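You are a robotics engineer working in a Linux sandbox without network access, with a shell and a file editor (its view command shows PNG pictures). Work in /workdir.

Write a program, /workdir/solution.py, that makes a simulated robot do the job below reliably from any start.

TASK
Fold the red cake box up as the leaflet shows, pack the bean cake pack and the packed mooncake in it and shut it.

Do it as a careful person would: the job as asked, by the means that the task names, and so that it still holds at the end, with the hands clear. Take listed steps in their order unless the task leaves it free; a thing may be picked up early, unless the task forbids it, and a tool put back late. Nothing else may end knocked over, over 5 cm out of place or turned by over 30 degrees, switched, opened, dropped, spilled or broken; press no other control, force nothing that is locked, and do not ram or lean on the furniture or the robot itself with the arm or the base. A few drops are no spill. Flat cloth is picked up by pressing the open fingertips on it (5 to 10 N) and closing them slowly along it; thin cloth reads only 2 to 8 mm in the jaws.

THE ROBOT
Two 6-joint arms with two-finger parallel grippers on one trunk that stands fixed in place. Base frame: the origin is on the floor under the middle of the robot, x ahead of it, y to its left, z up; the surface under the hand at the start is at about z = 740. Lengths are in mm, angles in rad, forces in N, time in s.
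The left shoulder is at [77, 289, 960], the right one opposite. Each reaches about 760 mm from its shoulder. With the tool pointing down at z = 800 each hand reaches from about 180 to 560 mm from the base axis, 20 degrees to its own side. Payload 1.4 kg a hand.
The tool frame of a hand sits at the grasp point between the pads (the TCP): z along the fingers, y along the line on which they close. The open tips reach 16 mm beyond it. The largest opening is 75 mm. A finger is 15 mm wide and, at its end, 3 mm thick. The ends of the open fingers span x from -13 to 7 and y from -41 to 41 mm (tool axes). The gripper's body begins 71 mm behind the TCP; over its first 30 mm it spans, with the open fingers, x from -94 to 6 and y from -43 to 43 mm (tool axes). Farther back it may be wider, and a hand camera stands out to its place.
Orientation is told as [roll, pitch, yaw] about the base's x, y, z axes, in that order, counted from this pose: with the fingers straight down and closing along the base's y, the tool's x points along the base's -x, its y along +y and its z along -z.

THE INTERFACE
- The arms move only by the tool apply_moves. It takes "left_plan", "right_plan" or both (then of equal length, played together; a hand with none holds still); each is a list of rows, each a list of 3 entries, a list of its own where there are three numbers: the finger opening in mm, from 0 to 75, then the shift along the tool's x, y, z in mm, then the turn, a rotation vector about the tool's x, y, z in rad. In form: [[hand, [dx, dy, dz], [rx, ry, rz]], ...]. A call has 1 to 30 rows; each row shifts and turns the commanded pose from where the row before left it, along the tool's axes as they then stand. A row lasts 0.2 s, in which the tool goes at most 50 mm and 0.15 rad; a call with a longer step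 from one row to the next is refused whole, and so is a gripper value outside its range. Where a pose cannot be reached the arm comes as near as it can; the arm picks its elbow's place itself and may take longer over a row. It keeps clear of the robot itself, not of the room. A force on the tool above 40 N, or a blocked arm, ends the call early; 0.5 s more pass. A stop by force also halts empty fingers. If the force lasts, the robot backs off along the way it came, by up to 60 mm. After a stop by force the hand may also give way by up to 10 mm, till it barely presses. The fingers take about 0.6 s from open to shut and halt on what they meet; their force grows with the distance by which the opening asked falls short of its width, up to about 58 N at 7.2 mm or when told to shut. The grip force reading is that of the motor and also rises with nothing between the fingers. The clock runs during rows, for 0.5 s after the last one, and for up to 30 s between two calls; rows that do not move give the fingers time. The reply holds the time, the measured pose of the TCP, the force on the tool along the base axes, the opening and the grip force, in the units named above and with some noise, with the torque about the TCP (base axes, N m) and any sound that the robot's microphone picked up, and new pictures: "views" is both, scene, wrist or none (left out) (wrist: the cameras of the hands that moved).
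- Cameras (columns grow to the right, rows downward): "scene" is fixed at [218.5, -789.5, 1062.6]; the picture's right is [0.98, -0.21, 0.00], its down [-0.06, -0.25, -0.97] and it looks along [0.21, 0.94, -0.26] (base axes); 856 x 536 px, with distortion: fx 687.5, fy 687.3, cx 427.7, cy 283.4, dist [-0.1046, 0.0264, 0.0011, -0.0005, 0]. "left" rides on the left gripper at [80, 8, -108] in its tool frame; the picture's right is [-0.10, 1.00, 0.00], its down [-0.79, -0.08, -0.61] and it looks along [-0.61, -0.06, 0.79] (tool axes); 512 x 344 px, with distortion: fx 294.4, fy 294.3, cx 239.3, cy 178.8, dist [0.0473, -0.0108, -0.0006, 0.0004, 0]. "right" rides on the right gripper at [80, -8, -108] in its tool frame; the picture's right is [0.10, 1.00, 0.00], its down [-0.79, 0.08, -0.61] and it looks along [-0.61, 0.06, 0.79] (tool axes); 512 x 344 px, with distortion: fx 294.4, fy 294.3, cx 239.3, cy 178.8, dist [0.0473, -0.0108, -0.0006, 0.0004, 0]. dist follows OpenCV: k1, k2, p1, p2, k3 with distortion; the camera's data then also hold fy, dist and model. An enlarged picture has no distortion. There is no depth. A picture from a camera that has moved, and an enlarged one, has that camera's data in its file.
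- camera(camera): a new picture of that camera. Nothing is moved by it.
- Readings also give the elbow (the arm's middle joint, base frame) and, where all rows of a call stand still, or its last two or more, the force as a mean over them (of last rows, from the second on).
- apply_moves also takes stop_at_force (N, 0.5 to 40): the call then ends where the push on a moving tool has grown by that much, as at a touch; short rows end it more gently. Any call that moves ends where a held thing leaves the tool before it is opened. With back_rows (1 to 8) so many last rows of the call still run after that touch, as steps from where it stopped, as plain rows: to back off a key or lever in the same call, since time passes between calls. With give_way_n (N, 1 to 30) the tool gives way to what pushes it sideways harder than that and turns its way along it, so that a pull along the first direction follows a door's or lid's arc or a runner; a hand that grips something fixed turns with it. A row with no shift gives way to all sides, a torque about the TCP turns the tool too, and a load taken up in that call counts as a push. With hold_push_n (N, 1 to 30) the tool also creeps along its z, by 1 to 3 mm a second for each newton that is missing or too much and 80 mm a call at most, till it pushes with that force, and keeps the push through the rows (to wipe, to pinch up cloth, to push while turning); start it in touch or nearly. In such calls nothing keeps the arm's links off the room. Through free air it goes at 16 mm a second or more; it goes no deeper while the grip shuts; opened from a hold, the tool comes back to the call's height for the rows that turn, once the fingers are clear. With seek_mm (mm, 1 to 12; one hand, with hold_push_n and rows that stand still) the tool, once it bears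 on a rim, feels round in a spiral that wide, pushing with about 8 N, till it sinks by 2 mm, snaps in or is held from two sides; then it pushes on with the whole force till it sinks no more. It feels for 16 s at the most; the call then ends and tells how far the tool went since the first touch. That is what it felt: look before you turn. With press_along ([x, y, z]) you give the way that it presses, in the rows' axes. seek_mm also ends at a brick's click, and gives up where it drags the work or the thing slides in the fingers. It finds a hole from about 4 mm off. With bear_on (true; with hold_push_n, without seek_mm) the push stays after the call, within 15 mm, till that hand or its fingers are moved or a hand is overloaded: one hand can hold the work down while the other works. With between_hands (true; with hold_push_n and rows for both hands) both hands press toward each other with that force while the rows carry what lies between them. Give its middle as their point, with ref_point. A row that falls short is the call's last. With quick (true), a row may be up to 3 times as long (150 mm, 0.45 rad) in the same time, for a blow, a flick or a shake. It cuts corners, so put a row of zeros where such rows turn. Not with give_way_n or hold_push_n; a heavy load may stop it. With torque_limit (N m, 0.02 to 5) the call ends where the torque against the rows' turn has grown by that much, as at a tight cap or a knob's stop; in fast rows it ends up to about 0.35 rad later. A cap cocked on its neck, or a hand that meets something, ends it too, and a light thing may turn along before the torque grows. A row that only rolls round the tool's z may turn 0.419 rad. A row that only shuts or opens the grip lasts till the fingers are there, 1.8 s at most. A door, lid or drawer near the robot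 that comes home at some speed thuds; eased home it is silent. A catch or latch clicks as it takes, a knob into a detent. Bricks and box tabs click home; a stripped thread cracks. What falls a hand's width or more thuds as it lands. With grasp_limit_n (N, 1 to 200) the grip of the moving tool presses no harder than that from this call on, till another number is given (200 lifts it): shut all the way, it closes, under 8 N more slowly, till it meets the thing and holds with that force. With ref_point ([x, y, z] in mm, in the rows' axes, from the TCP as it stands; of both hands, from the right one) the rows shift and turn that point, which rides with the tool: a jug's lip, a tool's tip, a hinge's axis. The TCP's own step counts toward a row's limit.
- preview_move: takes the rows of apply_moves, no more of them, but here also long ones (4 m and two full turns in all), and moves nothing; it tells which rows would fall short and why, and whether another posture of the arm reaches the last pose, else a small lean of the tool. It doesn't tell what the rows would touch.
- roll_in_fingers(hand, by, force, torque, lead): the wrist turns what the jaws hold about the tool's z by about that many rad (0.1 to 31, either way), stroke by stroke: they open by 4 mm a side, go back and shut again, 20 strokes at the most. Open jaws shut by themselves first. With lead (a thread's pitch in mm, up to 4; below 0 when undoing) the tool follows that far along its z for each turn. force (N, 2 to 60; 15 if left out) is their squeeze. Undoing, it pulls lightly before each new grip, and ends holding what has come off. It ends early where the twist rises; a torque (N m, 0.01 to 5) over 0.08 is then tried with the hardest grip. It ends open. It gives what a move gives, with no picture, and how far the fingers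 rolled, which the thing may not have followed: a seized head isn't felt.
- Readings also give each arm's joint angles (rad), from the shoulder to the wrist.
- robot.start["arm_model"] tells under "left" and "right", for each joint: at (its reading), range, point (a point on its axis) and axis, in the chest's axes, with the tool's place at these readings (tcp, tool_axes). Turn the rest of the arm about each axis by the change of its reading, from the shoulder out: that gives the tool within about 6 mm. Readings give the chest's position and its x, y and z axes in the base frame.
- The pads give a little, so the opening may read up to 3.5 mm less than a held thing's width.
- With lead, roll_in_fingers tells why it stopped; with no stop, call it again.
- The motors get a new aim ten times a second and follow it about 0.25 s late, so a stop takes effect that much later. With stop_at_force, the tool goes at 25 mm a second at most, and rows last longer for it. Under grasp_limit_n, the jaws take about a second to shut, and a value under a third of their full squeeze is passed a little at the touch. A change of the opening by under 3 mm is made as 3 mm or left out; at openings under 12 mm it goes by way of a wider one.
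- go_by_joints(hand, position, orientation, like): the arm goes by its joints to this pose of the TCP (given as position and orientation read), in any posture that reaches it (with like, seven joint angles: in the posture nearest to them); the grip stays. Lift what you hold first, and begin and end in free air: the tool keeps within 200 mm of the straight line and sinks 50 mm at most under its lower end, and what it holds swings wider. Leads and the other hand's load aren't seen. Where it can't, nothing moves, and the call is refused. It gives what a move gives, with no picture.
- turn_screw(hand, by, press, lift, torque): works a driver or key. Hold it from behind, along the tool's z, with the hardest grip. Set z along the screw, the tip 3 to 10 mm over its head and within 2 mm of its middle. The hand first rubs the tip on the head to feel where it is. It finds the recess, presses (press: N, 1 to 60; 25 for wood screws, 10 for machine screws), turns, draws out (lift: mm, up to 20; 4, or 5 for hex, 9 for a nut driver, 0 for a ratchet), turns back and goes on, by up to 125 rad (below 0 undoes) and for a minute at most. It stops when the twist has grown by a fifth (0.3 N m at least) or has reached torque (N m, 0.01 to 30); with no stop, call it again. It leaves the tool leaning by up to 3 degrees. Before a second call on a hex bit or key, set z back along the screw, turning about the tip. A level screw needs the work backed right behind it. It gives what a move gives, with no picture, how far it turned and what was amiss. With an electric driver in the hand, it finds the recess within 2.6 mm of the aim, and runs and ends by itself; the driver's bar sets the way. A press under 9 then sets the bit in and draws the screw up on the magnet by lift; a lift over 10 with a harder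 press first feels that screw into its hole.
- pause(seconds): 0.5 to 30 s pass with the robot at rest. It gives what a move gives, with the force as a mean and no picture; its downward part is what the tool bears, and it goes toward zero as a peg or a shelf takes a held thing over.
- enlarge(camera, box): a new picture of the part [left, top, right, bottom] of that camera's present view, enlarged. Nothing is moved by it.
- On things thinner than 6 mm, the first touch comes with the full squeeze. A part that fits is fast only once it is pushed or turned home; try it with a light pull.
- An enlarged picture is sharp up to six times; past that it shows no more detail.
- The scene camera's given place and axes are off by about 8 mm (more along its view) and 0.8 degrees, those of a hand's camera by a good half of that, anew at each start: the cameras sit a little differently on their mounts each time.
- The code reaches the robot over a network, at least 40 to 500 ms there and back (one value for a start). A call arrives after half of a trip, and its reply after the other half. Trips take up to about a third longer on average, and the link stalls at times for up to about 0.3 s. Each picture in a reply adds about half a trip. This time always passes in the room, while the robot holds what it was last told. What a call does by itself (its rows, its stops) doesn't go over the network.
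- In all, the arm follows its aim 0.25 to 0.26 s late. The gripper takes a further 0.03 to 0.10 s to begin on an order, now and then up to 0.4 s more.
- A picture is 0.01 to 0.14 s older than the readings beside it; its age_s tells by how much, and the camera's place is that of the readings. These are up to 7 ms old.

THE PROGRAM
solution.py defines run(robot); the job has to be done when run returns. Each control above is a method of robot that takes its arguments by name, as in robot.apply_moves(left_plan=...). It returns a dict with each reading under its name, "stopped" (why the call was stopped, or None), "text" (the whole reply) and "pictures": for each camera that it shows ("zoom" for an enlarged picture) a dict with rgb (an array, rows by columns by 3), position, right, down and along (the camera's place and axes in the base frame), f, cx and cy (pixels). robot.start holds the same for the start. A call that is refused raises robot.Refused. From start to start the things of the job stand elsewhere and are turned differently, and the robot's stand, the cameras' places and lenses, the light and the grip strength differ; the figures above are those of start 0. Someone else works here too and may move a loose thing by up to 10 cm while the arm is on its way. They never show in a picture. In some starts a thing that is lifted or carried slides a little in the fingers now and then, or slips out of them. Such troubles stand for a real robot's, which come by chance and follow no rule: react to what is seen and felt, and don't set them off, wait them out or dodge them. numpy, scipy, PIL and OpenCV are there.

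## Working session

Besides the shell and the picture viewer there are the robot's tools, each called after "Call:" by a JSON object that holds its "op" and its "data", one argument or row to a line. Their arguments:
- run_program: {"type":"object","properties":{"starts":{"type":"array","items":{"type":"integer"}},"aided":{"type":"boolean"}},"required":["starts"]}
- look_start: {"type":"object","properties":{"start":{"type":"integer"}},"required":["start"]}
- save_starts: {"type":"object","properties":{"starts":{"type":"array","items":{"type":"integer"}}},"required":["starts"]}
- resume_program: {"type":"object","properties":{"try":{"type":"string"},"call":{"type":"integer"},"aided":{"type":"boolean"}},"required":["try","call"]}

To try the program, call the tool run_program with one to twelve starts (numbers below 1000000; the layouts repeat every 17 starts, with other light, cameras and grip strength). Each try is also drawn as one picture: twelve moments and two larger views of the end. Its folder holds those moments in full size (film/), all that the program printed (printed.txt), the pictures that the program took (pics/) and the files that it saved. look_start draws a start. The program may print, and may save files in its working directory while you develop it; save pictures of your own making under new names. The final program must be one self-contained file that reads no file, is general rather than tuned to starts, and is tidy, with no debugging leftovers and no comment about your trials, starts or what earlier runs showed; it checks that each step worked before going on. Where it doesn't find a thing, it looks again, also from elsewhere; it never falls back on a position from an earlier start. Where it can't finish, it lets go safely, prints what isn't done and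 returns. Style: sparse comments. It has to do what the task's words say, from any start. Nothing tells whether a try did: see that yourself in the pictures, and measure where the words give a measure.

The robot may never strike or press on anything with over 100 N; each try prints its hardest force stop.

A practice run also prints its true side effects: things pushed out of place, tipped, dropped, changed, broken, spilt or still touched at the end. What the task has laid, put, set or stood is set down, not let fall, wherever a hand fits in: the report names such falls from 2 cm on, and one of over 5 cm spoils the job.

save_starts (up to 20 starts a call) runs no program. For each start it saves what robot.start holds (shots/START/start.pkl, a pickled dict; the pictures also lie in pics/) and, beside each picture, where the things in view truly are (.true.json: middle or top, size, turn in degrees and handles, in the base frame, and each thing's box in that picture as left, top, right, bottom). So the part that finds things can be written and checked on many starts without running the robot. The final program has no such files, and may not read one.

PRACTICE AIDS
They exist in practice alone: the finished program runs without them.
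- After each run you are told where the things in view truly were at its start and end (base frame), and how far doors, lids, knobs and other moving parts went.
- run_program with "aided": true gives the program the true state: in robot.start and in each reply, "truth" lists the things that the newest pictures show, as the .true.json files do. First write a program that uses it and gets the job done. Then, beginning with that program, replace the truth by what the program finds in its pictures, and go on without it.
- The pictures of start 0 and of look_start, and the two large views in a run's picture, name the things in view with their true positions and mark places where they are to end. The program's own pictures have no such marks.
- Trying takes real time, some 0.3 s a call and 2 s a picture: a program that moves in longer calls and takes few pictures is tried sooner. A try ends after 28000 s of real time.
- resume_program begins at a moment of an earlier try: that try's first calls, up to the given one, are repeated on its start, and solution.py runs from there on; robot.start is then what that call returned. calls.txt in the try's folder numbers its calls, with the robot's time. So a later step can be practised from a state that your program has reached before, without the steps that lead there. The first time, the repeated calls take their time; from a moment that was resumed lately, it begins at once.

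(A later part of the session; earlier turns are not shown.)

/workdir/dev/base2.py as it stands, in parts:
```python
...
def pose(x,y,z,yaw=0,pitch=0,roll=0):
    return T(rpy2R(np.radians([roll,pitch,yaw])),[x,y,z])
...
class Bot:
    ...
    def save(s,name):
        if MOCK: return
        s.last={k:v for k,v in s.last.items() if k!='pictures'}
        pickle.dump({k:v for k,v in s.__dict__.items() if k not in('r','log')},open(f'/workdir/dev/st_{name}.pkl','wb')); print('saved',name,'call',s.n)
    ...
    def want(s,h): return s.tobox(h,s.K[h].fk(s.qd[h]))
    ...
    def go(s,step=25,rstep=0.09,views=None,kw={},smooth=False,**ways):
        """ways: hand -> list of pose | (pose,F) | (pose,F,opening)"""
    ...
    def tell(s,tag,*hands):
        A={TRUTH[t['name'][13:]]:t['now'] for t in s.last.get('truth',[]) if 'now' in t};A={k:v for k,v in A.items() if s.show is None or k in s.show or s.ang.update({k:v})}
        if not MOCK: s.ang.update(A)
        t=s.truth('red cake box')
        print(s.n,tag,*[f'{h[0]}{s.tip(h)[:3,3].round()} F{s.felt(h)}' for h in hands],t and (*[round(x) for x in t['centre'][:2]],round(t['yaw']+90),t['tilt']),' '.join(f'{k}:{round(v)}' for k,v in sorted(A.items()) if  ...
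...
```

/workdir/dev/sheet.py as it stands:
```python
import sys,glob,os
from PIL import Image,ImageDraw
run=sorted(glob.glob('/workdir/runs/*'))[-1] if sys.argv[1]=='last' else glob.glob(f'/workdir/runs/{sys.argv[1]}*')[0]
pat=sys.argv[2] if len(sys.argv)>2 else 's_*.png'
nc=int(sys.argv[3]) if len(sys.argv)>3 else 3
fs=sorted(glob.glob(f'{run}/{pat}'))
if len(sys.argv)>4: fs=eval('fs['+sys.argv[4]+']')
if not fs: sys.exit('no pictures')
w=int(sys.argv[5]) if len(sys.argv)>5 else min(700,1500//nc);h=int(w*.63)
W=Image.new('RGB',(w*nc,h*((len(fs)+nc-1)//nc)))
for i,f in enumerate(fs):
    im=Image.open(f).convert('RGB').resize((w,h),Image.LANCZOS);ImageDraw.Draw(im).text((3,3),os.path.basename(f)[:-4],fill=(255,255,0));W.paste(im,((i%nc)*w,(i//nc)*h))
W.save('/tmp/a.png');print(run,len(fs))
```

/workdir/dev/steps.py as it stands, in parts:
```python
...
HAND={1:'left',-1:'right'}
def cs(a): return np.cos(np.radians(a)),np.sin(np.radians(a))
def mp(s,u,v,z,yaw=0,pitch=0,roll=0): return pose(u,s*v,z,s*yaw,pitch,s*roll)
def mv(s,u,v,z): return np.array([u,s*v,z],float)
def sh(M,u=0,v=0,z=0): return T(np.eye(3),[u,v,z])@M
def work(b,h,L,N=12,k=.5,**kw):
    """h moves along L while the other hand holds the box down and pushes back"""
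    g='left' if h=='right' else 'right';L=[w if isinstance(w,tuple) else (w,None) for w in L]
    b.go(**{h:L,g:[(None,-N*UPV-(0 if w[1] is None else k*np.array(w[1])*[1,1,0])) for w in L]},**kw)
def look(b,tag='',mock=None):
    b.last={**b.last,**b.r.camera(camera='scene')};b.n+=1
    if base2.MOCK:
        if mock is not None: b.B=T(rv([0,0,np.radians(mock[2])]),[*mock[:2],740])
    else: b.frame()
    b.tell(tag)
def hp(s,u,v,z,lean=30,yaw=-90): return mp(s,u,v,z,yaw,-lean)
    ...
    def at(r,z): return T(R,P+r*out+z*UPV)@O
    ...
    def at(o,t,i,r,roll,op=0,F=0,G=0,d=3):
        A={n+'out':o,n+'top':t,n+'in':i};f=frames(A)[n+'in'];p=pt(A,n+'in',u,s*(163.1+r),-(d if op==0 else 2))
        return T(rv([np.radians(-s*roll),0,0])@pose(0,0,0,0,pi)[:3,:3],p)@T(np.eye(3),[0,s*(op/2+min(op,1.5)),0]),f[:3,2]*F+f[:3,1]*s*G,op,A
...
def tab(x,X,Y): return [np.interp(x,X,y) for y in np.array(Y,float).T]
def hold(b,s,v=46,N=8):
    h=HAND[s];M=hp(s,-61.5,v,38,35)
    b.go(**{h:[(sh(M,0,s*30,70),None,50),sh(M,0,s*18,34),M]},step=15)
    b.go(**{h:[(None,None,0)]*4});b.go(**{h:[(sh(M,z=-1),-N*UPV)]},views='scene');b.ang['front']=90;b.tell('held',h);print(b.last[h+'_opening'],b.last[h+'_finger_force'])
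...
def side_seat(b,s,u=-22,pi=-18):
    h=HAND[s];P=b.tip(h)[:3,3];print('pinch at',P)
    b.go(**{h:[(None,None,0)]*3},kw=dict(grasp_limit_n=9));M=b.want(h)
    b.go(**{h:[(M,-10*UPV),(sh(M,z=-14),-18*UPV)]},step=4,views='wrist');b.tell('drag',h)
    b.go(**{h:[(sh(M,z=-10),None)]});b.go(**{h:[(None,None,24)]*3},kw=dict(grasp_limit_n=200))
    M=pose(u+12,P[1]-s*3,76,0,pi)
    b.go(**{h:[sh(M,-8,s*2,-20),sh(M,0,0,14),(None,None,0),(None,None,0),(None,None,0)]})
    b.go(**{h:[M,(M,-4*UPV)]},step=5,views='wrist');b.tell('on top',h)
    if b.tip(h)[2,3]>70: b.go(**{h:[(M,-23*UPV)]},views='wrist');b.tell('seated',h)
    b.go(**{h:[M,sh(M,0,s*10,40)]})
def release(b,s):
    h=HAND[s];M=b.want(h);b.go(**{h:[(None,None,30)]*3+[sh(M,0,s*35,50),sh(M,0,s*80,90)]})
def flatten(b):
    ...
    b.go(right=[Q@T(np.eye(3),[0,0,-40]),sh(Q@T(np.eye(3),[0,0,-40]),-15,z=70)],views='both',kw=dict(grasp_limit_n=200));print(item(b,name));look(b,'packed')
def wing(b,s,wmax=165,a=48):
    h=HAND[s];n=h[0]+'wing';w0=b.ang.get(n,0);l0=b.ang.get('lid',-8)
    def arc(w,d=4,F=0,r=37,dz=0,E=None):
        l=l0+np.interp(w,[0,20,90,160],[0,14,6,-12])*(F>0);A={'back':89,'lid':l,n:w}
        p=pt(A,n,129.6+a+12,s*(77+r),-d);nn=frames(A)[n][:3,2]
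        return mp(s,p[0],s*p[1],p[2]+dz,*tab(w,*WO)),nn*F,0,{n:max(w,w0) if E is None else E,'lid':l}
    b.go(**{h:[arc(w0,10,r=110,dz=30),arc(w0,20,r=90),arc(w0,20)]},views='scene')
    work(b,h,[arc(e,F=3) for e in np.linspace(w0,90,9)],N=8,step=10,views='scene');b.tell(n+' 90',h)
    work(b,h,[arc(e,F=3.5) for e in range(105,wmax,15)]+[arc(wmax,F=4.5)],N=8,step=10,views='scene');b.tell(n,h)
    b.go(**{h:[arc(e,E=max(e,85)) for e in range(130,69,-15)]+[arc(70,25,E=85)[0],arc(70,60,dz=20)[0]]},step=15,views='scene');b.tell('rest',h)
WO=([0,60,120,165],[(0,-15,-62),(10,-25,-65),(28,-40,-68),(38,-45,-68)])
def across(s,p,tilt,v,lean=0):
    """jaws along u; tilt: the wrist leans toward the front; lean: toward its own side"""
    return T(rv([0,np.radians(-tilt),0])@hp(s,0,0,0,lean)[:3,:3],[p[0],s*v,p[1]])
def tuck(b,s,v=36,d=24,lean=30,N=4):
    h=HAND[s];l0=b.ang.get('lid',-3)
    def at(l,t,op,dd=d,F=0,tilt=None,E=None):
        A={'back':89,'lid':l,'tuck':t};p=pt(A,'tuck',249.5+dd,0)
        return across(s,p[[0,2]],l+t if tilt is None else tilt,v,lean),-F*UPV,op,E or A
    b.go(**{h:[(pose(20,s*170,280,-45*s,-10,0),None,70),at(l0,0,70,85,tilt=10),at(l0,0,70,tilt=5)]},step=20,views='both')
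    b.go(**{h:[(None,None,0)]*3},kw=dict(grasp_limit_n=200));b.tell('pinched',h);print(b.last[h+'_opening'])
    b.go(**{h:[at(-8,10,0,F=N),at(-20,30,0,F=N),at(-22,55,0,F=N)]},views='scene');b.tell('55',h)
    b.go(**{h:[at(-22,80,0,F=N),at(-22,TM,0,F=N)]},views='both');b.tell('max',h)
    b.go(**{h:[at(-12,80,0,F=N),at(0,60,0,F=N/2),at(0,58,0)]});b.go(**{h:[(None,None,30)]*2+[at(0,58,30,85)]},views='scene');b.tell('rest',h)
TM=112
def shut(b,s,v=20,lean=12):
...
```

View /tmp/a.png

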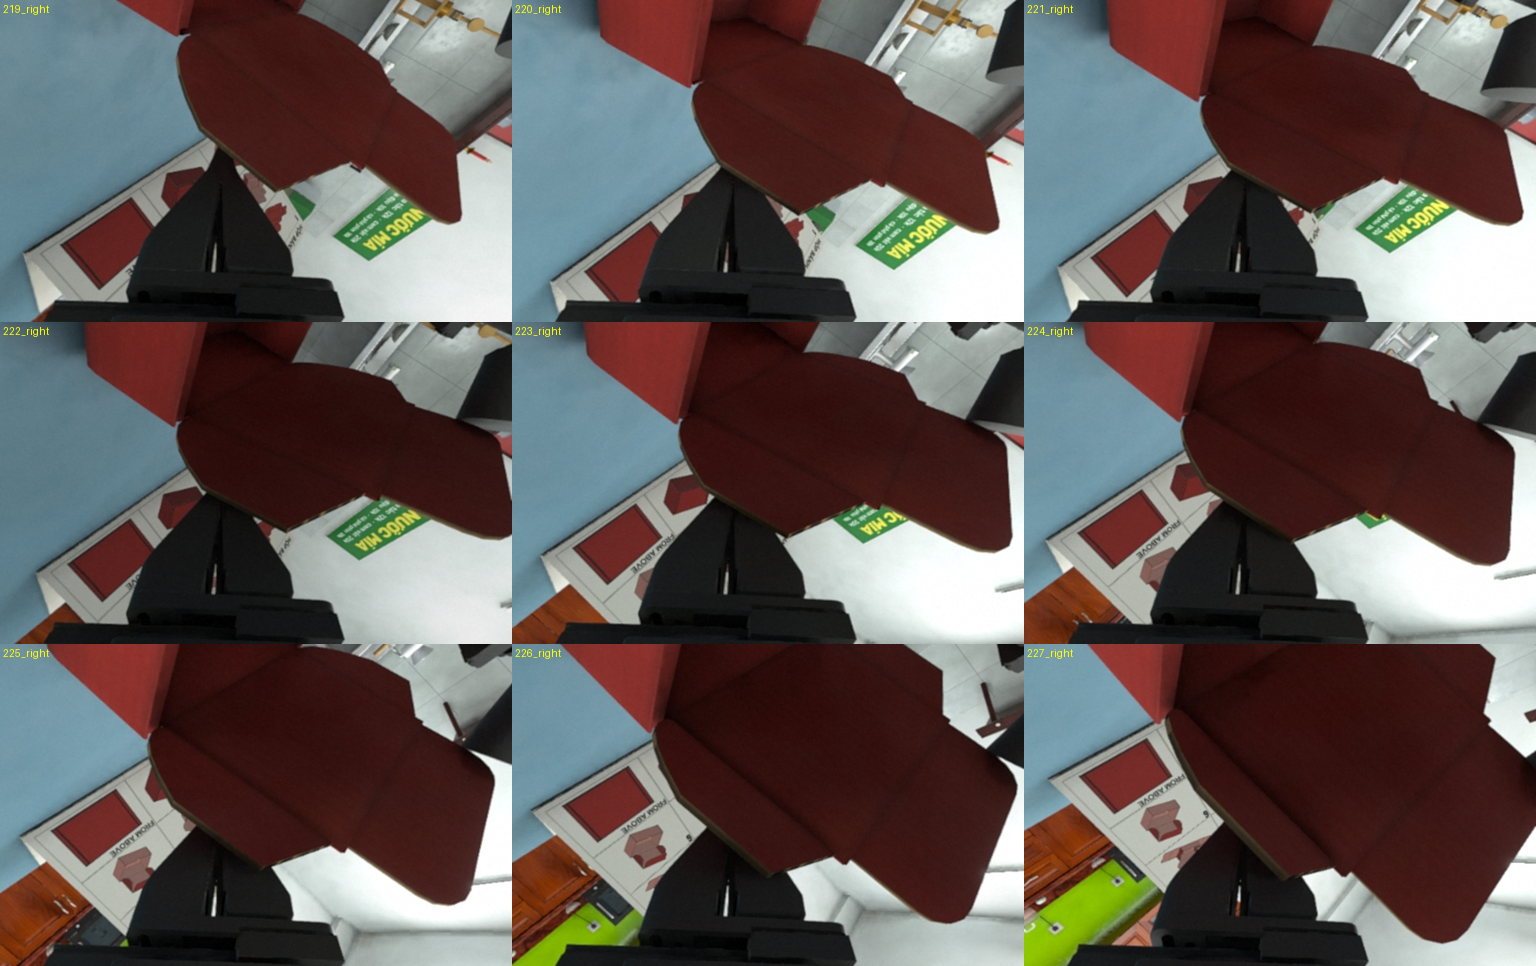

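```bash
cd /workdir; python3 - <<'E'
s=open('dev/steps.py').read()
i=s.index('def wing(b');j=s.index('def across')
s=s[:i]+'''def wing(b,s,wmax=165,a=54):
    h=HAND[s];n=h[0]+'wing';w0=b.ang.get(n,0);l0=b.ang.get('lid',-8)
    def arc(w,d=0,F=0,r=41,dz=0,E=None):
        l=l0+np.interp(w,[0,12,45,90,160],[0,20,20,6,-12])*(F>0);A={'back':89,'lid':l,n:w}
        p=pt(A,n,129.6+a,s*(77+r),-d-np.interp(w,[0,45,100],[16,8,4]));c,sn=cs(np.interp(w,[0,10,25,60,90,180],[10,45,65,75,90,180]))
        return mp(s,p[0],s*p[1],p[2]+dz,*tab(w,*WO)),mv(s,-c,-sn,0)*F,0,{n:max(w,w0) if E is None else E,'lid':l}
    b.go(**{h:[arc(0,0,r=110,dz=30),arc(0,12,r=90),arc(0,12)]},views='scene')
    for L in ((0,6,12,20),(30,45),(60,75,90),range(105,wmax+1,15)):
        work(b,h,[arc(e,F=min(1+e/5,4.5)) for e in L],N=8,step=10,views='both');b.tell(f'{L[-1]} {b.want(h)[:3,3]}',h)
    b.go(**{h:[arc(e,E=max(e,85)) for e in range(130,69,-15)]+[arc(70,20,E=85)[0],arc(70,55,dz=20)[0]]},step=15,views='scene');b.tell('rest',h)
WO=([0,60,120,165],[(35,-15,-58),(38,-22,-62),(36,-38,-68),(38,-45,-68)])
'''+s[j:]
open('dev/steps.py','w').write(s)
E
cat > solution.py <<'E'
import sys; sys.path.insert(0,'/workdir/dev')
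from steps import *
def run(robot):
    b=Bot(robot,'c17b');b.show='lid lwing rwing tuck'.split();b.off['right']=np.array([0,-9,-6.])
    hold(b,1);look(b)
    wing(b,-1)
    release(b,1);b.go(left=[(pose(-30,200,150,0,-10,-30),None,0)],right=[pose(-50,-130,150,45,-20,0),hp(-1,-61,110,130,30)]);hold(b,-1);look(b)
    wing(b,1);b.save('c20');release(b,-1);b.go(right=pose(-60,-250,160,30,0,0));look(b);b.save('c21')
    tuck(b,1);look(b);b.save('c22')
    shut(b,1)
E
python3 dev/mock.py 1 c17b
```

```text
!! run:6 wing:198 | r fing-rwing -1
!! run:6 wing:200 work:12 | r fing-rwing -1
!! run:8 wing:198 | l fing-lwing -1
!! run:8 wing:200 work:12 | l fing-lwing -1
!! run:9 tuck:212 | l fing-tuck -1
!! run:9 tuck:213 | l fing-tuck -1
!! run:9 tuck:214 | l fing-tuck -1, l lean 6
!! run:9 tuck:215 | l fing-tuck -1
calls 36 time 88
```

Call:
{"op": "resume_program", "data": {
  "try": "070_start1",
  "call": 160,
  "aided": true
}}

```text
start 1: the program ran to its end; ended at 484 s after 41 calls; force stops 0; side effects: none; picture: runs/076_start1/film.png
truly, at the start (base frame, mm): red cake box middle [379.0, 122.0, 741.0], turned -80.0 degrees; bean cake pack middle [292.0, -196.0, 750.0], turned 46.0 degrees; red cake box inside top [383.0, 123.0, 743.0], turned -80.0 degrees; packed mooncake middle [425.0, -250.0, 751.0], turned -151.0 degrees; red cake box left outer wall middle [359.0, 243.0, 741.0], turned to 0.0 degrees (shut 90.0, open 0.0); red cake box front wall middle [286.0, 106.0, 741.0], turned to 0.0 degrees (shut 90.0, open 0.0); red cake box left front ear middle [268.0, 217.0, 741.0], turned to -0.0 degrees (shut 90.0, open 0.0); red cake box left wall top middle [353.0, 280.0, 741.0], turned to 0.0 degrees (shut 90.0, open 0.0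); red cake box back wall middle [474.0, 138.0, 741.0], turned to -0.0 degrees (shut 90.0, open 0.0); red cake box left back ear middle [453.0, 249.0, 741.0], turned to 0.0 degrees (shut 90.0, open 0.0); red cake box left inner wall middle [347.0, 316.0, 741.0], turned to 0.0 degrees (shut 90.0, open 0.0); red cake box right outer wall middle [400.0, 1.0, 741.0], turned to 0.0 degrees (shut 90.0, open 0.0); red cake box right front ear middle [305.0, -5.0, 741.0], turned to -0.0 degrees (shut 90.0, open 0.0); red cake box right back ear middle [491.0, 27.0, 741.0], turned to 0.0 degrees (shut 90.0, open 0.0); red cake box right wall top middle [406.0, -36.0, 741.0], turned to 0.0 degrees (shut 90.0, open 0.0); red cake box left lid wing middle [550.0, 255.0, 741.0], turned to 0.0 degrees (shut 90.0, open 0.0)
truly, at the end (base frame, mm): red cake box middle [317.0, 49.0, 741.0], turned -77.0 degrees; bean cake pack middle [292.0, -196.0, 750.0], turned 46.0 degrees; red cake box inside top [321.0, 50.0, 743.0], turned -77.0 degrees; packed mooncake middle [425.0, -250.0, 751.0], turned -151.0 degrees; red cake box tuck flap middle [321.0, 50.0, 929.0], turned to 72.4 degrees (shut 90.0, open 0.0); red cake box lid middle [363.0, 60.0, 868.0], turned to 11.3 degrees (shut 90.0, open 0.0); red cake box left lid wing middle [327.0, 152.0, 866.0], turned to 33.8 degrees (shut 90.0, open 0.0); red cake box right lid wing middle [357.0, -21.0, 863.0], turned to 90.1 degrees (shut 90.0, open 0.0); red cake box left wall top middle [297.0, 132.0, 809.0], turned to 91.2 degrees (shut 90.0, open 0.0); red cake box right wall top middle [337.0, -34.0, 810.0], turned to 90.3 degrees (shut 90.0, open 0.0); red cake box back wall middle [376.0, 63.0, 776.0], turned to 91.1 degrees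 (shut 90.0, open 0.0); red cake box left inner wall middle [298.0, 128.0, 776.0], turned to 88.2 degrees (shut 90.0, open 0.0); red cake box left outer wall middle [297.0, 135.0, 776.0], turned to 89.6 degrees (shut 90.0, open 0.0); red cake box front wall middle [257.0, 34.0, 775.0], turned to 89.4 degrees (shut 90.0, open 0.0); red cake box right inner wall middle [336.0, -30.0, 776.0], turned to 89.1 degrees (shut 90.0, open 0.0); red cake box right outer wall middle [338.0, -37.0, 776.0], turned to 89.6 degrees (shut 90.0, open 0.0)
truly, parts that move: red cake box left outer wall turns from 90 (shut) to 0 (open) degrees: 0 at the start, 0 to 89.6 on the way, 89.6 at the end; red cake box front wall turns from 90 (shut) to 0 (open) degrees: 0 at the start, 0 to 91.1 on the way, 89.4 at the end; red cake box left front ear turns from 90 (shut) to 0 (open) degrees: -0 at the start, -0 to 89.5 on the way, 89.5 at the end; red cake box left wall top turns from 90 (shut) to 0 (open) degrees: 0 at the start, 0 to 91.9 on the way, 91.2 at the end; red cake box back wall turns from 90 (shut) to 0 (open) degrees: -0 at the start, -0 to 91.1 on the way, 91.1 at the end; red cake box left back ear turns from 90 (shut) to 0 (open) degrees: 0 at the start, 0 to 89.6 on the way, 89.6 at the end; red cake box left inner wall turns from 90 (shut) to 0 (open) degrees: 0 at the start, 0 to 88.2 on the way, 88.2 at the end; red cake box right outer wall turns from 90 (shut) to 0 (open) degrees: 0 at the start, 0 to 89.6 on the way, 89.6 at the end
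163 held l[-60.  47.  36.] F[  0.6  -1.9 -13.4] (378, 57, 3, 1) 
2.4 56.3
164  (378, 57, 3, 1) 
166 20 [  49.6 -119.8  122. ] r[  36. -109.  120.] F[-2.3 -0.   2.2] (378, 58, 3, 3) lid:3 lwing:-4 rwing:44
167 45 [  29.1 -111.6  117.9] r[  27. -106.  123.] F[-2.9  1.4  1.7] (378, 57, 3, 4) lid:3 lwing:-4 rwing:52
168 90 [ 24.1 -81.7 125.3] r[ 15. -73. 125.] F[0.8 3.  0.7] (378, 57, 3, 2) lid:-5 lwing:-4 rwing:107
169 165 [ 68.  -38.4 125.2] r[ 73. -41. 133.] F[ 6.9  4.8 -2. ] (379, 58, 4, 0) lid:-18 lwing:-4 rwing:172
170 rest r[  51. -149.  146.] F[-2.  -2.   2.1] (379, 58, 4, 1) lid:-7 lwing:-4 rwing:90
175 held r[-64. -48.  35.] F[ 0.4  0.5 -8.6] (381, 64, 5, 0) lid:-6 lwing:-4 rwing:90
2.0 55.4
176  (381, 64, 5, 0) lid:-6 lwing:-4 rwing:90
178 20 [ 48.3 119.8 121.7] l[ 39. 109. 122.] F[-2.4 -0.2  1.3] (383, 63, 4, 1) lid:2 lwing:46 rwing:90
179 45 [ 27.8 111.6 117. ] l[ 23. 102. 122.] F[-2.2 -0.6  0.1] (382, 64, 4, 2) lid:4 lwing:62 rwing:90
180 90 [ 22.6  81.7 124.3] l[ 13.  67. 128.] F[-0.8  1.4  0.6] (382, 64, 4, 0) lid:-6 lwing:45 rwing:90
181 165 [ 66.6  38.4 125.4] l[ 80.  41. 142.] F[ 4.7 -3.1 -2.4] (382, 64, 4, 0) lid:-9 lwing:45 rwing:90
182 rest l[ 53. 149. 146.] F[-3.1  2.2  1.1] (382, 64, 4, 0) lwing:34 rwing:90
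saved c20 call 182
185  (378, 55, 8, 0) lid:-6 lwing:34 rwing:90
saved c21 call 185
188 pinched l[ 80.  36. 212.] F[-0.6  0.1  0.8] (403, 57, 8, 0) lid:2 lwing:34 rwing:90 tuck:5
2.0
189 55 l[ 95.  35. 203.] F[ 1.  -0.1 -4.6] (403, 58, 8, 6) lwing:34 rwing:90 tuck:41
190 max l[ 84.  32. 179.] F[-0.3  1.2 -4.5] (403, 57, 9, 6) lwing:34 rwing:90 tuck:92
192 rest l[ -8.  36. 235.] F[-2.9  1.4  1. ] (386, 57, 9, 0) lwing:34 rwing:90 tuck:46
193  (386, 57, 9, 0) lwing:34 rwing:90 tuck:46
saved c22 call 193
195 ridge l[ 11.  19. 150.] F[ 0.5 -0.2 -5.5] (387, 57, 9, 0) lid:21 lwing:34 rwing:90 tuck:119
196 55 l[  6.  14. 122.] F[-2.8 -0.7 -5.5] (383, 55, 9, 0) lid:25 lwing:30 rwing:90 tuck:132
197 68 l[ -1.  12. 103.] F[-1.2 -0.8 -8.3] (373, 52, 11, 0) lid:26 lwing:28 rwing:90 tuck:113
198 88 l[-33.  13. 103.] F[ -0.9  -3.6 -19.4] (339, 47, 11, 3) lid:20 lwing:34 rwing:90 tuck:80
199 pressed l[-31.  13. 100.] F[ -0.4  -3.8 -26.1] (340, 47, 11, 6) lid:25 lwing:32 rwing:90 tuck:80
200 left l[-57.  20. 152.] F[-1.6 -0.3  3.6] (317, 49, 13, 0) lid:11 lwing:34 rwing:90 tuck:72
201  (317, 49, 13, 0) lid:11 lwing:34 rwing:90 tuck:72
```

```bash
cd /workdir; python3 - <<'E'
s=open('dev/steps.py').read()
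s=s.replace("np.interp(w,[0,12,45,90,160],[0,20,20,6,-12])*(F>0)","np.interp(w,[0,12,45,80,160],[0,15,13,2,-12])*(F>0)").replace("def arc(w,d=0,F=0,r=41,","def arc(w,d=0,F=0,r=36,")
s=s.replace("arc(e,F=min(1+e/5,4.5))","arc(e,F=np.interp(e,[0,15,90,150],[1,2.5,2.5,4]))").replace("wmax=165,a=54","wmax=165,a=56")
s=s.replace("[sh(M,0,s*35,50),sh(M,0,s*80,90)]","[sh(M,0,s*12,42),sh(M,0,s*80,90)]")
s=s.replace("[at(-8,10,0,F=N),at(-20,30,0,F=N),at(-22,55,0,F=N)]","[at(l0,5,0,F=N),at(-2,30,0,F=N),at(-2,55,0,F=N)]").replace("[at(-22,80,0,F=N),at(-22,TM,0,F=N)]","[at(-2,80,0,F=N),at(-4,TM,0,F=N)]").replace("TM=112","TM=96")
s=s.replace("[at(-12,80,0,F=N),at(0,60,0,F=N/2),at(0,58,0)]","[at(0,70,0,F=N),at(0,50,0,F=N/2),at(0,48,0)]").replace("at(0,58,30,85)","at(0,48,30,85)").replace("at(l0,0,70,tilt=5)","at(l0,0,70,tilt=l0)")
open('dev/steps.py','w').write(s)
E
python3 dev/mock.py 1 c17b
```

```text
!! run:6 wing:198 | r fing-rwing -1
!! run:6 wing:200 work:12 | r fing-rwing -1
!! run:8 wing:198 | l fing-lwing -1
!! run:8 wing:200 work:12 | l fing-lwing -1
!! run:9 tuck:212 | l fing-tuck -1
!! run:9 tuck:213 | l fing-tuck -1
!! run:9 tuck:214 | l fing-tuck -1, l lean 8
!! run:9 tuck:215 | l fing-tuck -1
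calls 36 time 88
```

Call:
{"op": "resume_program", "data": {
  "try": "070_start1",
  "call": 160,
  "aided": true
}}

```text
start 1: the program ran to its end; ended at 485 s after 41 calls; force stops 0; side effects: none; picture: runs/077_start1/film.png
truly, at the start (base frame, mm): red cake box middle [379.0, 122.0, 741.0], turned -80.0 degrees; bean cake pack middle [292.0, -196.0, 750.0], turned 46.0 degrees; red cake box inside top [383.0, 123.0, 743.0], turned -80.0 degrees; packed mooncake middle [425.0, -250.0, 751.0], turned -151.0 degrees; red cake box left outer wall middle [359.0, 243.0, 741.0], turned to 0.0 degrees (shut 90.0, open 0.0); red cake box front wall middle [286.0, 106.0, 741.0], turned to 0.0 degrees (shut 90.0, open 0.0); red cake box left front ear middle [268.0, 217.0, 741.0], turned to -0.0 degrees (shut 90.0, open 0.0); red cake box left wall top middle [353.0, 280.0, 741.0], turned to 0.0 degrees (shut 90.0, open 0.0); red cake box back wall middle [474.0, 138.0, 741.0], turned to -0.0 degrees (shut 90.0, open 0.0); red cake box left back ear middle [453.0, 249.0, 741.0], turned to 0.0 degrees (shut 90.0, open 0.0); red cake box left inner wall middle [347.0, 316.0, 741.0], turned to 0.0 degrees (shut 90.0, open 0.0); red cake box right outer wall middle [400.0, 1.0, 741.0], turned to 0.0 degrees (shut 90.0, open 0.0); red cake box right front ear middle [305.0, -5.0, 741.0], turned to -0.0 degrees (shut 90.0, open 0.0); red cake box right back ear middle [491.0, 27.0, 741.0], turned to 0.0 degrees (shut 90.0, open 0.0); red cake box right wall top middle [406.0, -36.0, 741.0], turned to 0.0 degrees (shut 90.0, open 0.0); red cake box left lid wing middle [550.0, 255.0, 741.0], turned to 0.0 degrees (shut 90.0, open 0.0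)
truly, at the end (base frame, mm): red cake box middle [312.0, 46.0, 741.0], turned -81.0 degrees; bean cake pack middle [292.0, -196.0, 750.0], turned 46.0 degrees; red cake box inside top [316.0, 47.0, 743.0], turned -81.0 degrees; packed mooncake middle [425.0, -250.0, 751.0], turned -151.0 degrees; red cake box tuck flap middle [326.0, 48.0, 933.0], turned to 73.4 degrees (shut 90.0, open 0.0); red cake box lid middle [363.0, 54.0, 869.0], turned to 6.6 degrees (shut 90.0, open 0.0); red cake box left lid wing middle [326.0, 136.0, 866.0], turned to 68.2 degrees (shut 90.0, open 0.0); red cake box right lid wing middle [351.0, -29.0, 866.0], turned to 83.2 degrees (shut 90.0, open 0.0); red cake box left wall top middle [298.0, 130.0, 809.0], turned to 93.3 degrees (shut 90.0, open 0.0); red cake box back wall middle [372.0, 56.0, 776.0], turned to 91.1 degrees (shut 90.0, open 0.0); red cake box right wall top middle [325.0, -38.0, 810.0], turned to 90.3 degrees (shut 90.0, open 0.0); red cake box left inner wall middle [299.0, 126.0, 776.0], turned to 86.1 degrees (shut 90.0, open 0.0); red cake box left outer wall middle [298.0, 133.0, 776.0], turned to 89.6 degrees (shut 90.0, open 0.0); red cake box front wall middle [251.0, 36.0, 775.0], turned to 89.4 degrees (shut 90.0, open 0.0); red cake box left front ear middle [264.0, 124.0, 774.0], turned to 89.5 degrees (shut 90.0, open 0.0); red cake box right inner wall middle [325.0, -34.0, 776.0], turned to 89.1 degrees (shut 90.0, open 0.0)
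truly, parts that move: red cake box left outer wall turns from 90 (shut) to 0 (open) degrees: 0 at the start, 0 to 89.6 on the way, 89.6 at the end; red cake box front wall turns from 90 (shut) to 0 (open) degrees: 0 at the start, 0 to 91.1 on the way, 89.4 at the end; red cake box left front ear turns from 90 (shut) to 0 (open) degrees: -0 at the start, -0 to 89.5 on the way, 89.5 at the end; red cake box left wall top turns from 90 (shut) to 0 (open) degrees: 0 at the start, 0 to 93.4 on the way, 93.3 at the end; red cake box back wall turns from 90 (shut) to 0 (open) degrees: -0 at the start, -0 to 91.1 on the way, 91.1 at the end; red cake box left back ear turns from 90 (shut) to 0 (open) degrees: 0 at the start, 0 to 89.6 on the way, 89.6 at the end; red cake box left inner wall turns from 90 (shut) to 0 (open) degrees: 0 at the start, 0 to 88.1 on the way, 86.1 at the end; red cake box right outer wall turns from 90 (shut) to 0 (open) degrees: 0 at the start, 0 to 89.6 on the way, 89.6 at the end
163 held l[-61.  47.  36.] F[  0.3  -1.1 -11.6] (377, 57, 3, 1) 
2.4 55.8
164  (377, 57, 3, 1) 
166 20 [  56.2 -115.1  125.2] r[  51. -113.  122.] F[-0.4  2.2  0.2] (379, 59, 4, 3) lwing:-4 rwing:36
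167 45 [  38.6 -108.1  123.9] r[  35. -104.  125.] F[-1.7  0.2  1.7] (379, 58, 4, 3) lwing:-4 rwing:52
168 90 [ 35.1 -81.7 130.2] r[ 41. -92. 126.] F[ 0.4  5.8 -0.5] (379, 59, 4, 2) lid:-2 lwing:-4 rwing:66
169 165 [ 70.  -43.3 126.7] r[ 76. -47. 134.] F[ 7.4  5.5 -2.4] (381, 60, 5, 0) lid:-20 lwing:-4 rwing:160
170 rest r[  57. -148.  147.] F[-1.9 -1.7  2. ] (381, 60, 5, 0) lid:-8 lwing:-4 rwing:84
175 held r[-64. -48.  35.] F[ 0.3  0.5 -8.3] (380, 64, 5, 0) lid:-7 lwing:-4 rwing:83
2.0 55.4
176  (380, 64, 5, 0) lid:-7 lwing:-4 rwing:83
178 20 [ 56.  115.1 125.2] l[ 54. 112. 125.] F[-2.  -0.6  1. ] (383, 62, 3, 0) lid:-2 lwing:41 rwing:83
179 45 [ 38.4 108.1 123.8] l[ 38. 105. 126.] F[-0.9 -1.5  0.1] (383, 62, 3, 2) lwing:52 rwing:83
180 90 [ 34.9  81.7 130.1] l[ 33.  79. 129.] F[-0.2 -1.7 -0.5] (383, 62, 3, 1) lid:-5 lwing:89 rwing:83
181 165 [ 69.8  43.3 126.7] l[ 76.  45. 135.] F[ 5.7 -3.4 -1.7] (383, 62, 3, 0) lid:-18 lwing:138
182 rest l[ 59. 148. 147.] F[-1.4  0.7 -0.1] (383, 62, 3, 0) lid:-6 lwing:72 rwing:83
saved c20 call 182
185  (378, 53, 6, 0) lid:-6 lwing:71 rwing:83
saved c21 call 185
188 pinched l[ 81.  39. 213.] F[-0.5 -0.   1.6] (380, 54, 6, 0) lid:-6 lwing:71 rwing:83 tuck:3
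2.0
189 55 l[ 45.  37. 197.] F[-3.4  2.1 -0.1] (386, 52, 6, 0) lid:5 lwing:71 rwing:83 tuck:48
190 max l[ 48.  32. 182.] F[-2.8  2.5 -2.9] (387, 52, 6, 1) lid:4 lwing:71 rwing:83 tuck:83
192 rest l[  3.  37. 247.] F[-7.1  3.4  5. ] (384, 53, 7, 0) lwing:71 rwing:83 tuck:41
193  (384, 53, 7, 0) lwing:71 rwing:83 tuck:41
saved c22 call 193
195 ridge l[ 15.  20. 150.] F[-0.1 -0.2 -4.2] (385, 53, 7, 0) lid:19 lwing:71 rwing:83 tuck:123
196 55 l[  6.  14. 118.] F[-4.2  0.1 -2.2] (370, 48, 8, 0) lid:20 lwing:70 rwing:83 tuck:135
197 68 l[-11.  15.  97.] F[ 0.1 -0.6 -7.3] (350, 46, 8, 0) lid:20 lwing:68 rwing:83 tuck:95
198 88 l[-28.  13. 104.] F[ -1.5  -3.7 -18.4] (334, 43, 6, 5) lid:15 lwing:68 rwing:83 tuck:89
199 pressed l[-24.  14. 101.] F[ -1.1  -4.  -25.4] (335, 43, 6, 9) lid:21 lwing:68 rwing:83 tuck:89
200 left l[-56.  22. 151.] F[-2.2 -0.6  4.8] (312, 46, 9, 0) lid:7 lwing:68 rwing:83 tuck:73
201  (312, 46, 9, 0) lid:7 lwing:68 rwing:83 tuck:73
```

```bash
cd /workdir; ls runs | tail -3; python3 - <<'E'
import glob
from PIL import Image,ImageDraw
fs=sorted(glob.glob('runs/077_start1/pics/*'+'.png'))[-17:]
print([f[-13:] for f in fs])
sc=[f for f in fs if 'scene' in f][:4];le=[f for f in fs if 'left' in f][:4]
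W=Image.new('RGB',(1600,720))
for i,f in enumerate(sc): W.paste(Image.open(f).crop((330,200,610,450)).resize((400,357),Image.LANCZOS),(400*i,0))
for i,f in enumerate(le): W.paste(Image.open(f).resize((400,269),Image.LANCZOS),(400*i,360))
W.save('/tmp/a.png')
E
```

```text
075_start1
076_start1
077_start1
['244_scene.png', '246_scene.png', '247_scene.png', '/248_left.png', '248_scene.png', '249_scene.png', '/250_left.png', '250_scene.png', '/251_left.png', '251_scene.png', '/252_left.png', '252_scene.png', '/253_left.png', '253_scene.png', '/254_left.png', '254_scene.png', '255_scene.png']
```

View /tmp/a.png

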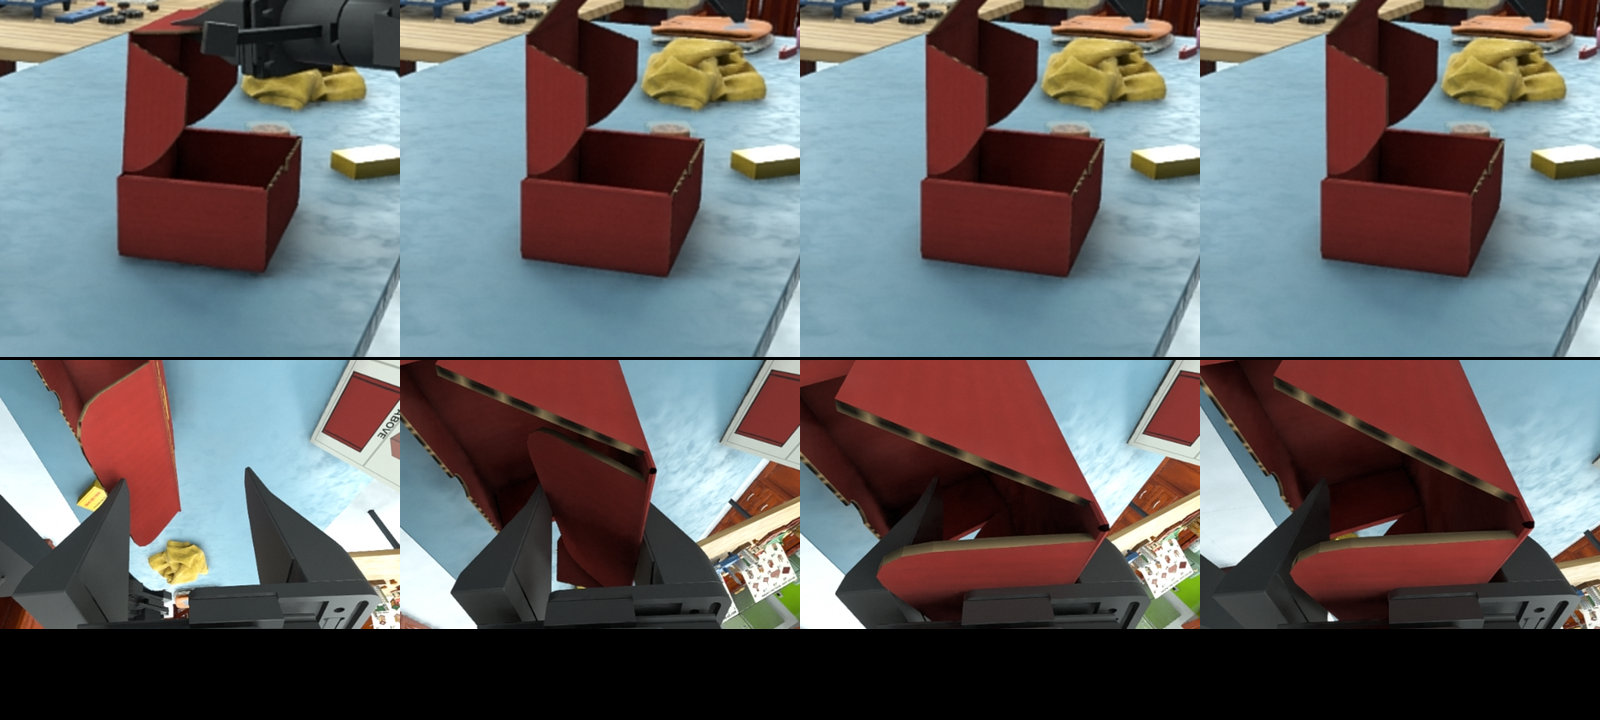

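```bash
cd /workdir; python3 - <<'E'
s=open('dev/steps.py').read()
s=s.replace("""    b.go(**{h:[arc(e,E=max(e,85)) for e in range(130,69,-15)]+[arc(70,20""","""    M=b.want(h)
    for d in (6,12,18,24,30):
        if b.ang[n]>166 and not base2.MOCK: break
        work(b,h,[(sh(M,d,-s*3,-d/3),mv(s,5,-1,0),0,{'lid':-20-d,n:170})],N=8,step=10,views='both');b.tell(f'+{d}',h)
    b.go(**{h:[arc(e,E=max(e,85)) for e in range(130,69,-15)]+[arc(70,20""")
open('dev/steps.py','w').write(s)
E
python3 dev/mock.py 1 c17b
```

```text
!! run:6 wing:198 | r fing-rwing -1
!! run:6 wing:200 work:12 | r fing-rwing -1
!! run:8 wing:198 | l fing-lwing -1
!! run:8 wing:200 work:12 | l fing-lwing -1
!! run:8 wing:204 work:12 | l cam-ltop 2, l cam-lin 2, l cam-lout 5
!! run:8 wing:205 | l cam-ltop 6, l cam-lin 6
!! run:9 tuck:216 | l fing-tuck -1
!! run:9 tuck:217 | l fing-tuck -1
!! run:9 tuck:218 | l fing-tuck -1, l lean 8
!! run:9 tuck:219 | l fing-tuck -1
calls 46 time 96
```

Call:
{"op": "resume_program", "data": {
  "try": "070_start1",
  "call": 160,
  "aided": true
}}

```text
start 1: the program ran to its end; ended at 490 s after 46 calls; force stops 0; side effects: none; picture: runs/078_start1/film.png
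truly, at the start (base frame, mm): red cake box middle [379.0, 122.0, 741.0], turned -80.0 degrees; bean cake pack middle [292.0, -196.0, 750.0], turned 46.0 degrees; red cake box inside top [383.0, 123.0, 743.0], turned -80.0 degrees; packed mooncake middle [425.0, -250.0, 751.0], turned -151.0 degrees; red cake box left outer wall middle [359.0, 243.0, 741.0], turned to 0.0 degrees (shut 90.0, open 0.0); red cake box front wall middle [286.0, 106.0, 741.0], turned to 0.0 degrees (shut 90.0, open 0.0); red cake box left front ear middle [268.0, 217.0, 741.0], turned to -0.0 degrees (shut 90.0, open 0.0); red cake box left wall top middle [353.0, 280.0, 741.0], turned to 0.0 degrees (shut 90.0, open 0.0); red cake box back wall middle [474.0, 138.0, 741.0], turned to -0.0 degrees (shut 90.0, open 0.0); red cake box left back ear middle [453.0, 249.0, 741.0], turned to 0.0 degrees (shut 90.0, open 0.0); red cake box left inner wall middle [347.0, 316.0, 741.0], turned to 0.0 degrees (shut 90.0, open 0.0); red cake box right outer wall middle [400.0, 1.0, 741.0], turned to 0.0 degrees (shut 90.0, open 0.0); red cake box right front ear middle [305.0, -5.0, 741.0], turned to -0.0 degrees (shut 90.0, open 0.0); red cake box right back ear middle [491.0, 27.0, 741.0], turned to 0.0 degrees (shut 90.0, open 0.0); red cake box right wall top middle [406.0, -36.0, 741.0], turned to 0.0 degrees (shut 90.0, open 0.0); red cake box left lid wing middle [550.0, 255.0, 741.0], turned to 0.0 degrees (shut 90.0, open 0.0)
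truly, at the end (base frame, mm): red cake box middle [373.0, 58.0, 741.0], turned -82.0 degrees; bean cake pack middle [292.0, -196.0, 750.0], turned 46.0 degrees; packed mooncake middle [425.0, -250.0, 751.0], turned -151.0 degrees; red cake box lid middle [373.0, 58.0, 807.0], turned to 91.1 degrees (shut 90.0, open 0.0); red cake box left wall top middle [361.0, 142.0, 809.0], turned to 92.2 degrees (shut 90.0, open 0.0); red cake box front wall middle [312.0, 49.0, 775.0], turned to 89.2 degrees (shut 90.0, open 0.0); red cake box tuck flap middle [315.0, 49.0, 774.0], turned to 88.5 degrees (shut 90.0, open 0.0); red cake box right wall top middle [385.0, -26.0, 810.0], turned to 90.4 degrees (shut 90.0, open 0.0); red cake box left inner wall middle [361.0, 138.0, 776.0], turned to 87.2 degrees (shut 90.0, open 0.0); red cake box left outer wall middle [360.0, 146.0, 776.0], turned to 89.6 degrees (shut 90.0, open 0.0); red cake box right lid wing middle [385.0, -18.0, 782.0], turned to 89.4 degrees (shut 90.0, open 0.0); red cake box right inner wall middle [385.0, -23.0, 776.0], turned to 89.0 degrees (shut 90.0, open 0.0); red cake box back wall middle [433.0, 67.0, 776.0], turned to 91.1 degrees (shut 90.0, open 0.0); red cake box right outer wall middle [386.0, -30.0, 776.0], turned to 89.6 degrees (shut 90.0, open 0.0); yellow t-shirt middle [477.0, -556.0, 766.0], its own corners (two of the hem, then the upper outer ends) [[495.0, -564.0, 741.0], [461.0, -506.0, 741.0], [439.0, -469.0, 745.0], [543.0, -629.0, 741.0]], the middle of its top edge [476.0, -441.0, 741.0], 24% lying open
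truly, parts that move: red cake box left outer wall turns from 90 (shut) to 0 (open) degrees: 0 at the start, 0 to 89.6 on the way, 89.6 at the end; red cake box front wall turns from 90 (shut) to 0 (open) degrees: 0 at the start, 0 to 91.1 on the way, 89.2 at the end; red cake box left front ear turns from 90 (shut) to 0 (open) degrees: -0 at the start, -0 to 89.5 on the way, 89.5 at the end; red cake box left wall top turns from 90 (shut) to 0 (open) degrees: 0 at the start, 0 to 92.2 on the way, 92.2 at the end; red cake box back wall turns from 90 (shut) to 0 (open) degrees: -0 at the start, -0 to 91.1 on the way, 91.1 at the end; red cake box left back ear turns from 90 (shut) to 0 (open) degrees: 0 at the start, 0 to 89.6 on the way, 89.6 at the end; red cake box left inner wall turns from 90 (shut) to 0 (open) degrees: 0 at the start, 0 to 88 on the way, 87.2 at the end; red cake box right outer wall turns from 90 (shut) to 0 (open) degrees: 0 at the start, 0 to 89.6 on the way, 89.6 at the end
F[-0.9  1.   1.4] (379, 58, 4, 3) lid:2 lwing:-4 rwing:51
168 90 [ 35.1 -81.7 130.2] r[ 41. -91. 126.] F[ 0.4  5.6 -0.2] (380, 59, 4, 2) lwing:-4 rwing:66
169 165 [ 70.  -43.3 126.7] r[ 76. -47. 134.] F[ 6.8  5.  -2.2] (381, 61, 6, 0) lid:-20 lwing:-4 rwing:160
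170 +6 r[ 84. -47. 132.] F[ 7.6  5.2 -2.7] (381, 61, 6, 0) lid:-20 lwing:-4 rwing:172
171 rest r[  58. -149.  145.] F[-0.6 -0.4  0.4] (381, 60, 5, 0) lid:-8 lwing:-4 rwing:90
176 held r[-62. -49.  35.] F[ 0.3  0.8 -9.4] (383, 63, 5, 0) lid:-7 lwing:-4 rwing:90
2.0 55.8
177  (383, 63, 5, 0) lid:-7 lwing:-4 rwing:90
179 20 [ 55.9 115.1 125.2] l[ 56. 113. 126.] F[-1.1 -1.9 -0.4] (385, 61, 3, 0) lwing:36 rwing:90
180 45 [ 38.3 108.1 123.7] l[ 38. 103. 128.] F[-1.2 -1.1 -0.4] (385, 61, 3, 2) lwing:51 rwing:90
181 90 [ 34.8  81.7 130. ] l[ 34.  80. 130.] F[-0.  -1.9  0.1] (385, 61, 3, 1) lid:-3 lwing:88 rwing:90
182 165 [ 69.7  43.3 126.7] l[ 78.  45. 135.] F[ 5.7 -3.5 -2. ] (385, 61, 3, 0) lid:-18 lwing:141
183 +6 l[ 86.  44. 134.] F[ 6.8 -3.9 -2.7] (385, 61, 3, 0) lid:-19 lwing:148
184 +12 l[ 93.  44. 134.] F[ 2.7 -1.  -0.6] (385, 61, 3, 0) lid:-20 lwing:155
185 +18 l[100.  43. 133.] F[ 2.4 -0.4 -0.5] (385, 61, 3, 0) lid:-20 lwing:164 rwing:90
186 +24 l[105.  43. 131.] F[ 2.7 -0.5 -0.7] (385, 61, 3, 0) lid:-22 lwing:168 rwing:90
187 rest l[ 59. 148. 148.] F[-1.2  0.3 -0.9] (385, 61, 3, 0) lid:-6 lwing:92 rwing:90
saved c20 call 187
190  (383, 55, 5, 0) lid:-6 lwing:92 rwing:90
saved c21 call 190
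193 pinched l[ 80.  38. 212.] F[-0.2 -0.1  1.3] (384, 57, 5, 0) lid:-6 lwing:92 rwing:90 tuck:3
2.0
194 55 l[ 45.  37. 197.] F[-3.6  2.3  0.2] (385, 56, 4, 0) lid:3 lwing:92 rwing:90 tuck:50
195 max l[ 47.  32. 182.] F[-0.3  1.4 -3.6] (387, 55, 5, 1) lwing:92 rwing:90 tuck:85
197 rest l[  3.  37. 247.] F[-7.9  3.8  5.7] (384, 56, 5, 0) lid:-3 lwing:92 rwing:89 tuck:42
198  (384, 56, 5, 0) lid:-3 lwing:92 rwing:89 tuck:42
saved c22 call 198
200 ridge l[  8.  21. 150.] F[ 0.7 -0.2 -4.1] (388, 57, 5, 0) lid:25 lwing:92 rwing:89 tuck:113
201 55 l[-19.  20. 104.] F[ 0.7 -0.1 -3.3] (390, 56, 5, 0) lid:57 lwing:92 rwing:89 tuck:111
202 68 l[-21.  18.  84.] F[ 0.3  0.  -4.3] (392, 56, 5, 0) lid:67 lwing:92 rwing:89 tuck:105
203 88 l[-57.  21.  75.] F[-0.8 -1.  -6. ] (374, 57, 8, 0) lid:85 lwing:92 tuck:94
204 pressed l[-58.  22.  67.] F[-1.1 -0.4 -9.6] (373, 58, 8, 0) lid:91 lwing:92 tuck:88
205 left l[-59.  20. 151.] F[-1.3  0.   5.3] (373, 58, 8, 0) lid:91 lwing:92 tuck:88
206  (373, 58, 8, 0) lid:91 lwing:92 tuck:88
```

```bash
cd /workdir; cp dev/steps.py dev/steps_078.py; python3 dev/sheet.py last 'pics/*.png' 4 '-12:' 450
```

```text
/workdir/runs/078_start1 12
```

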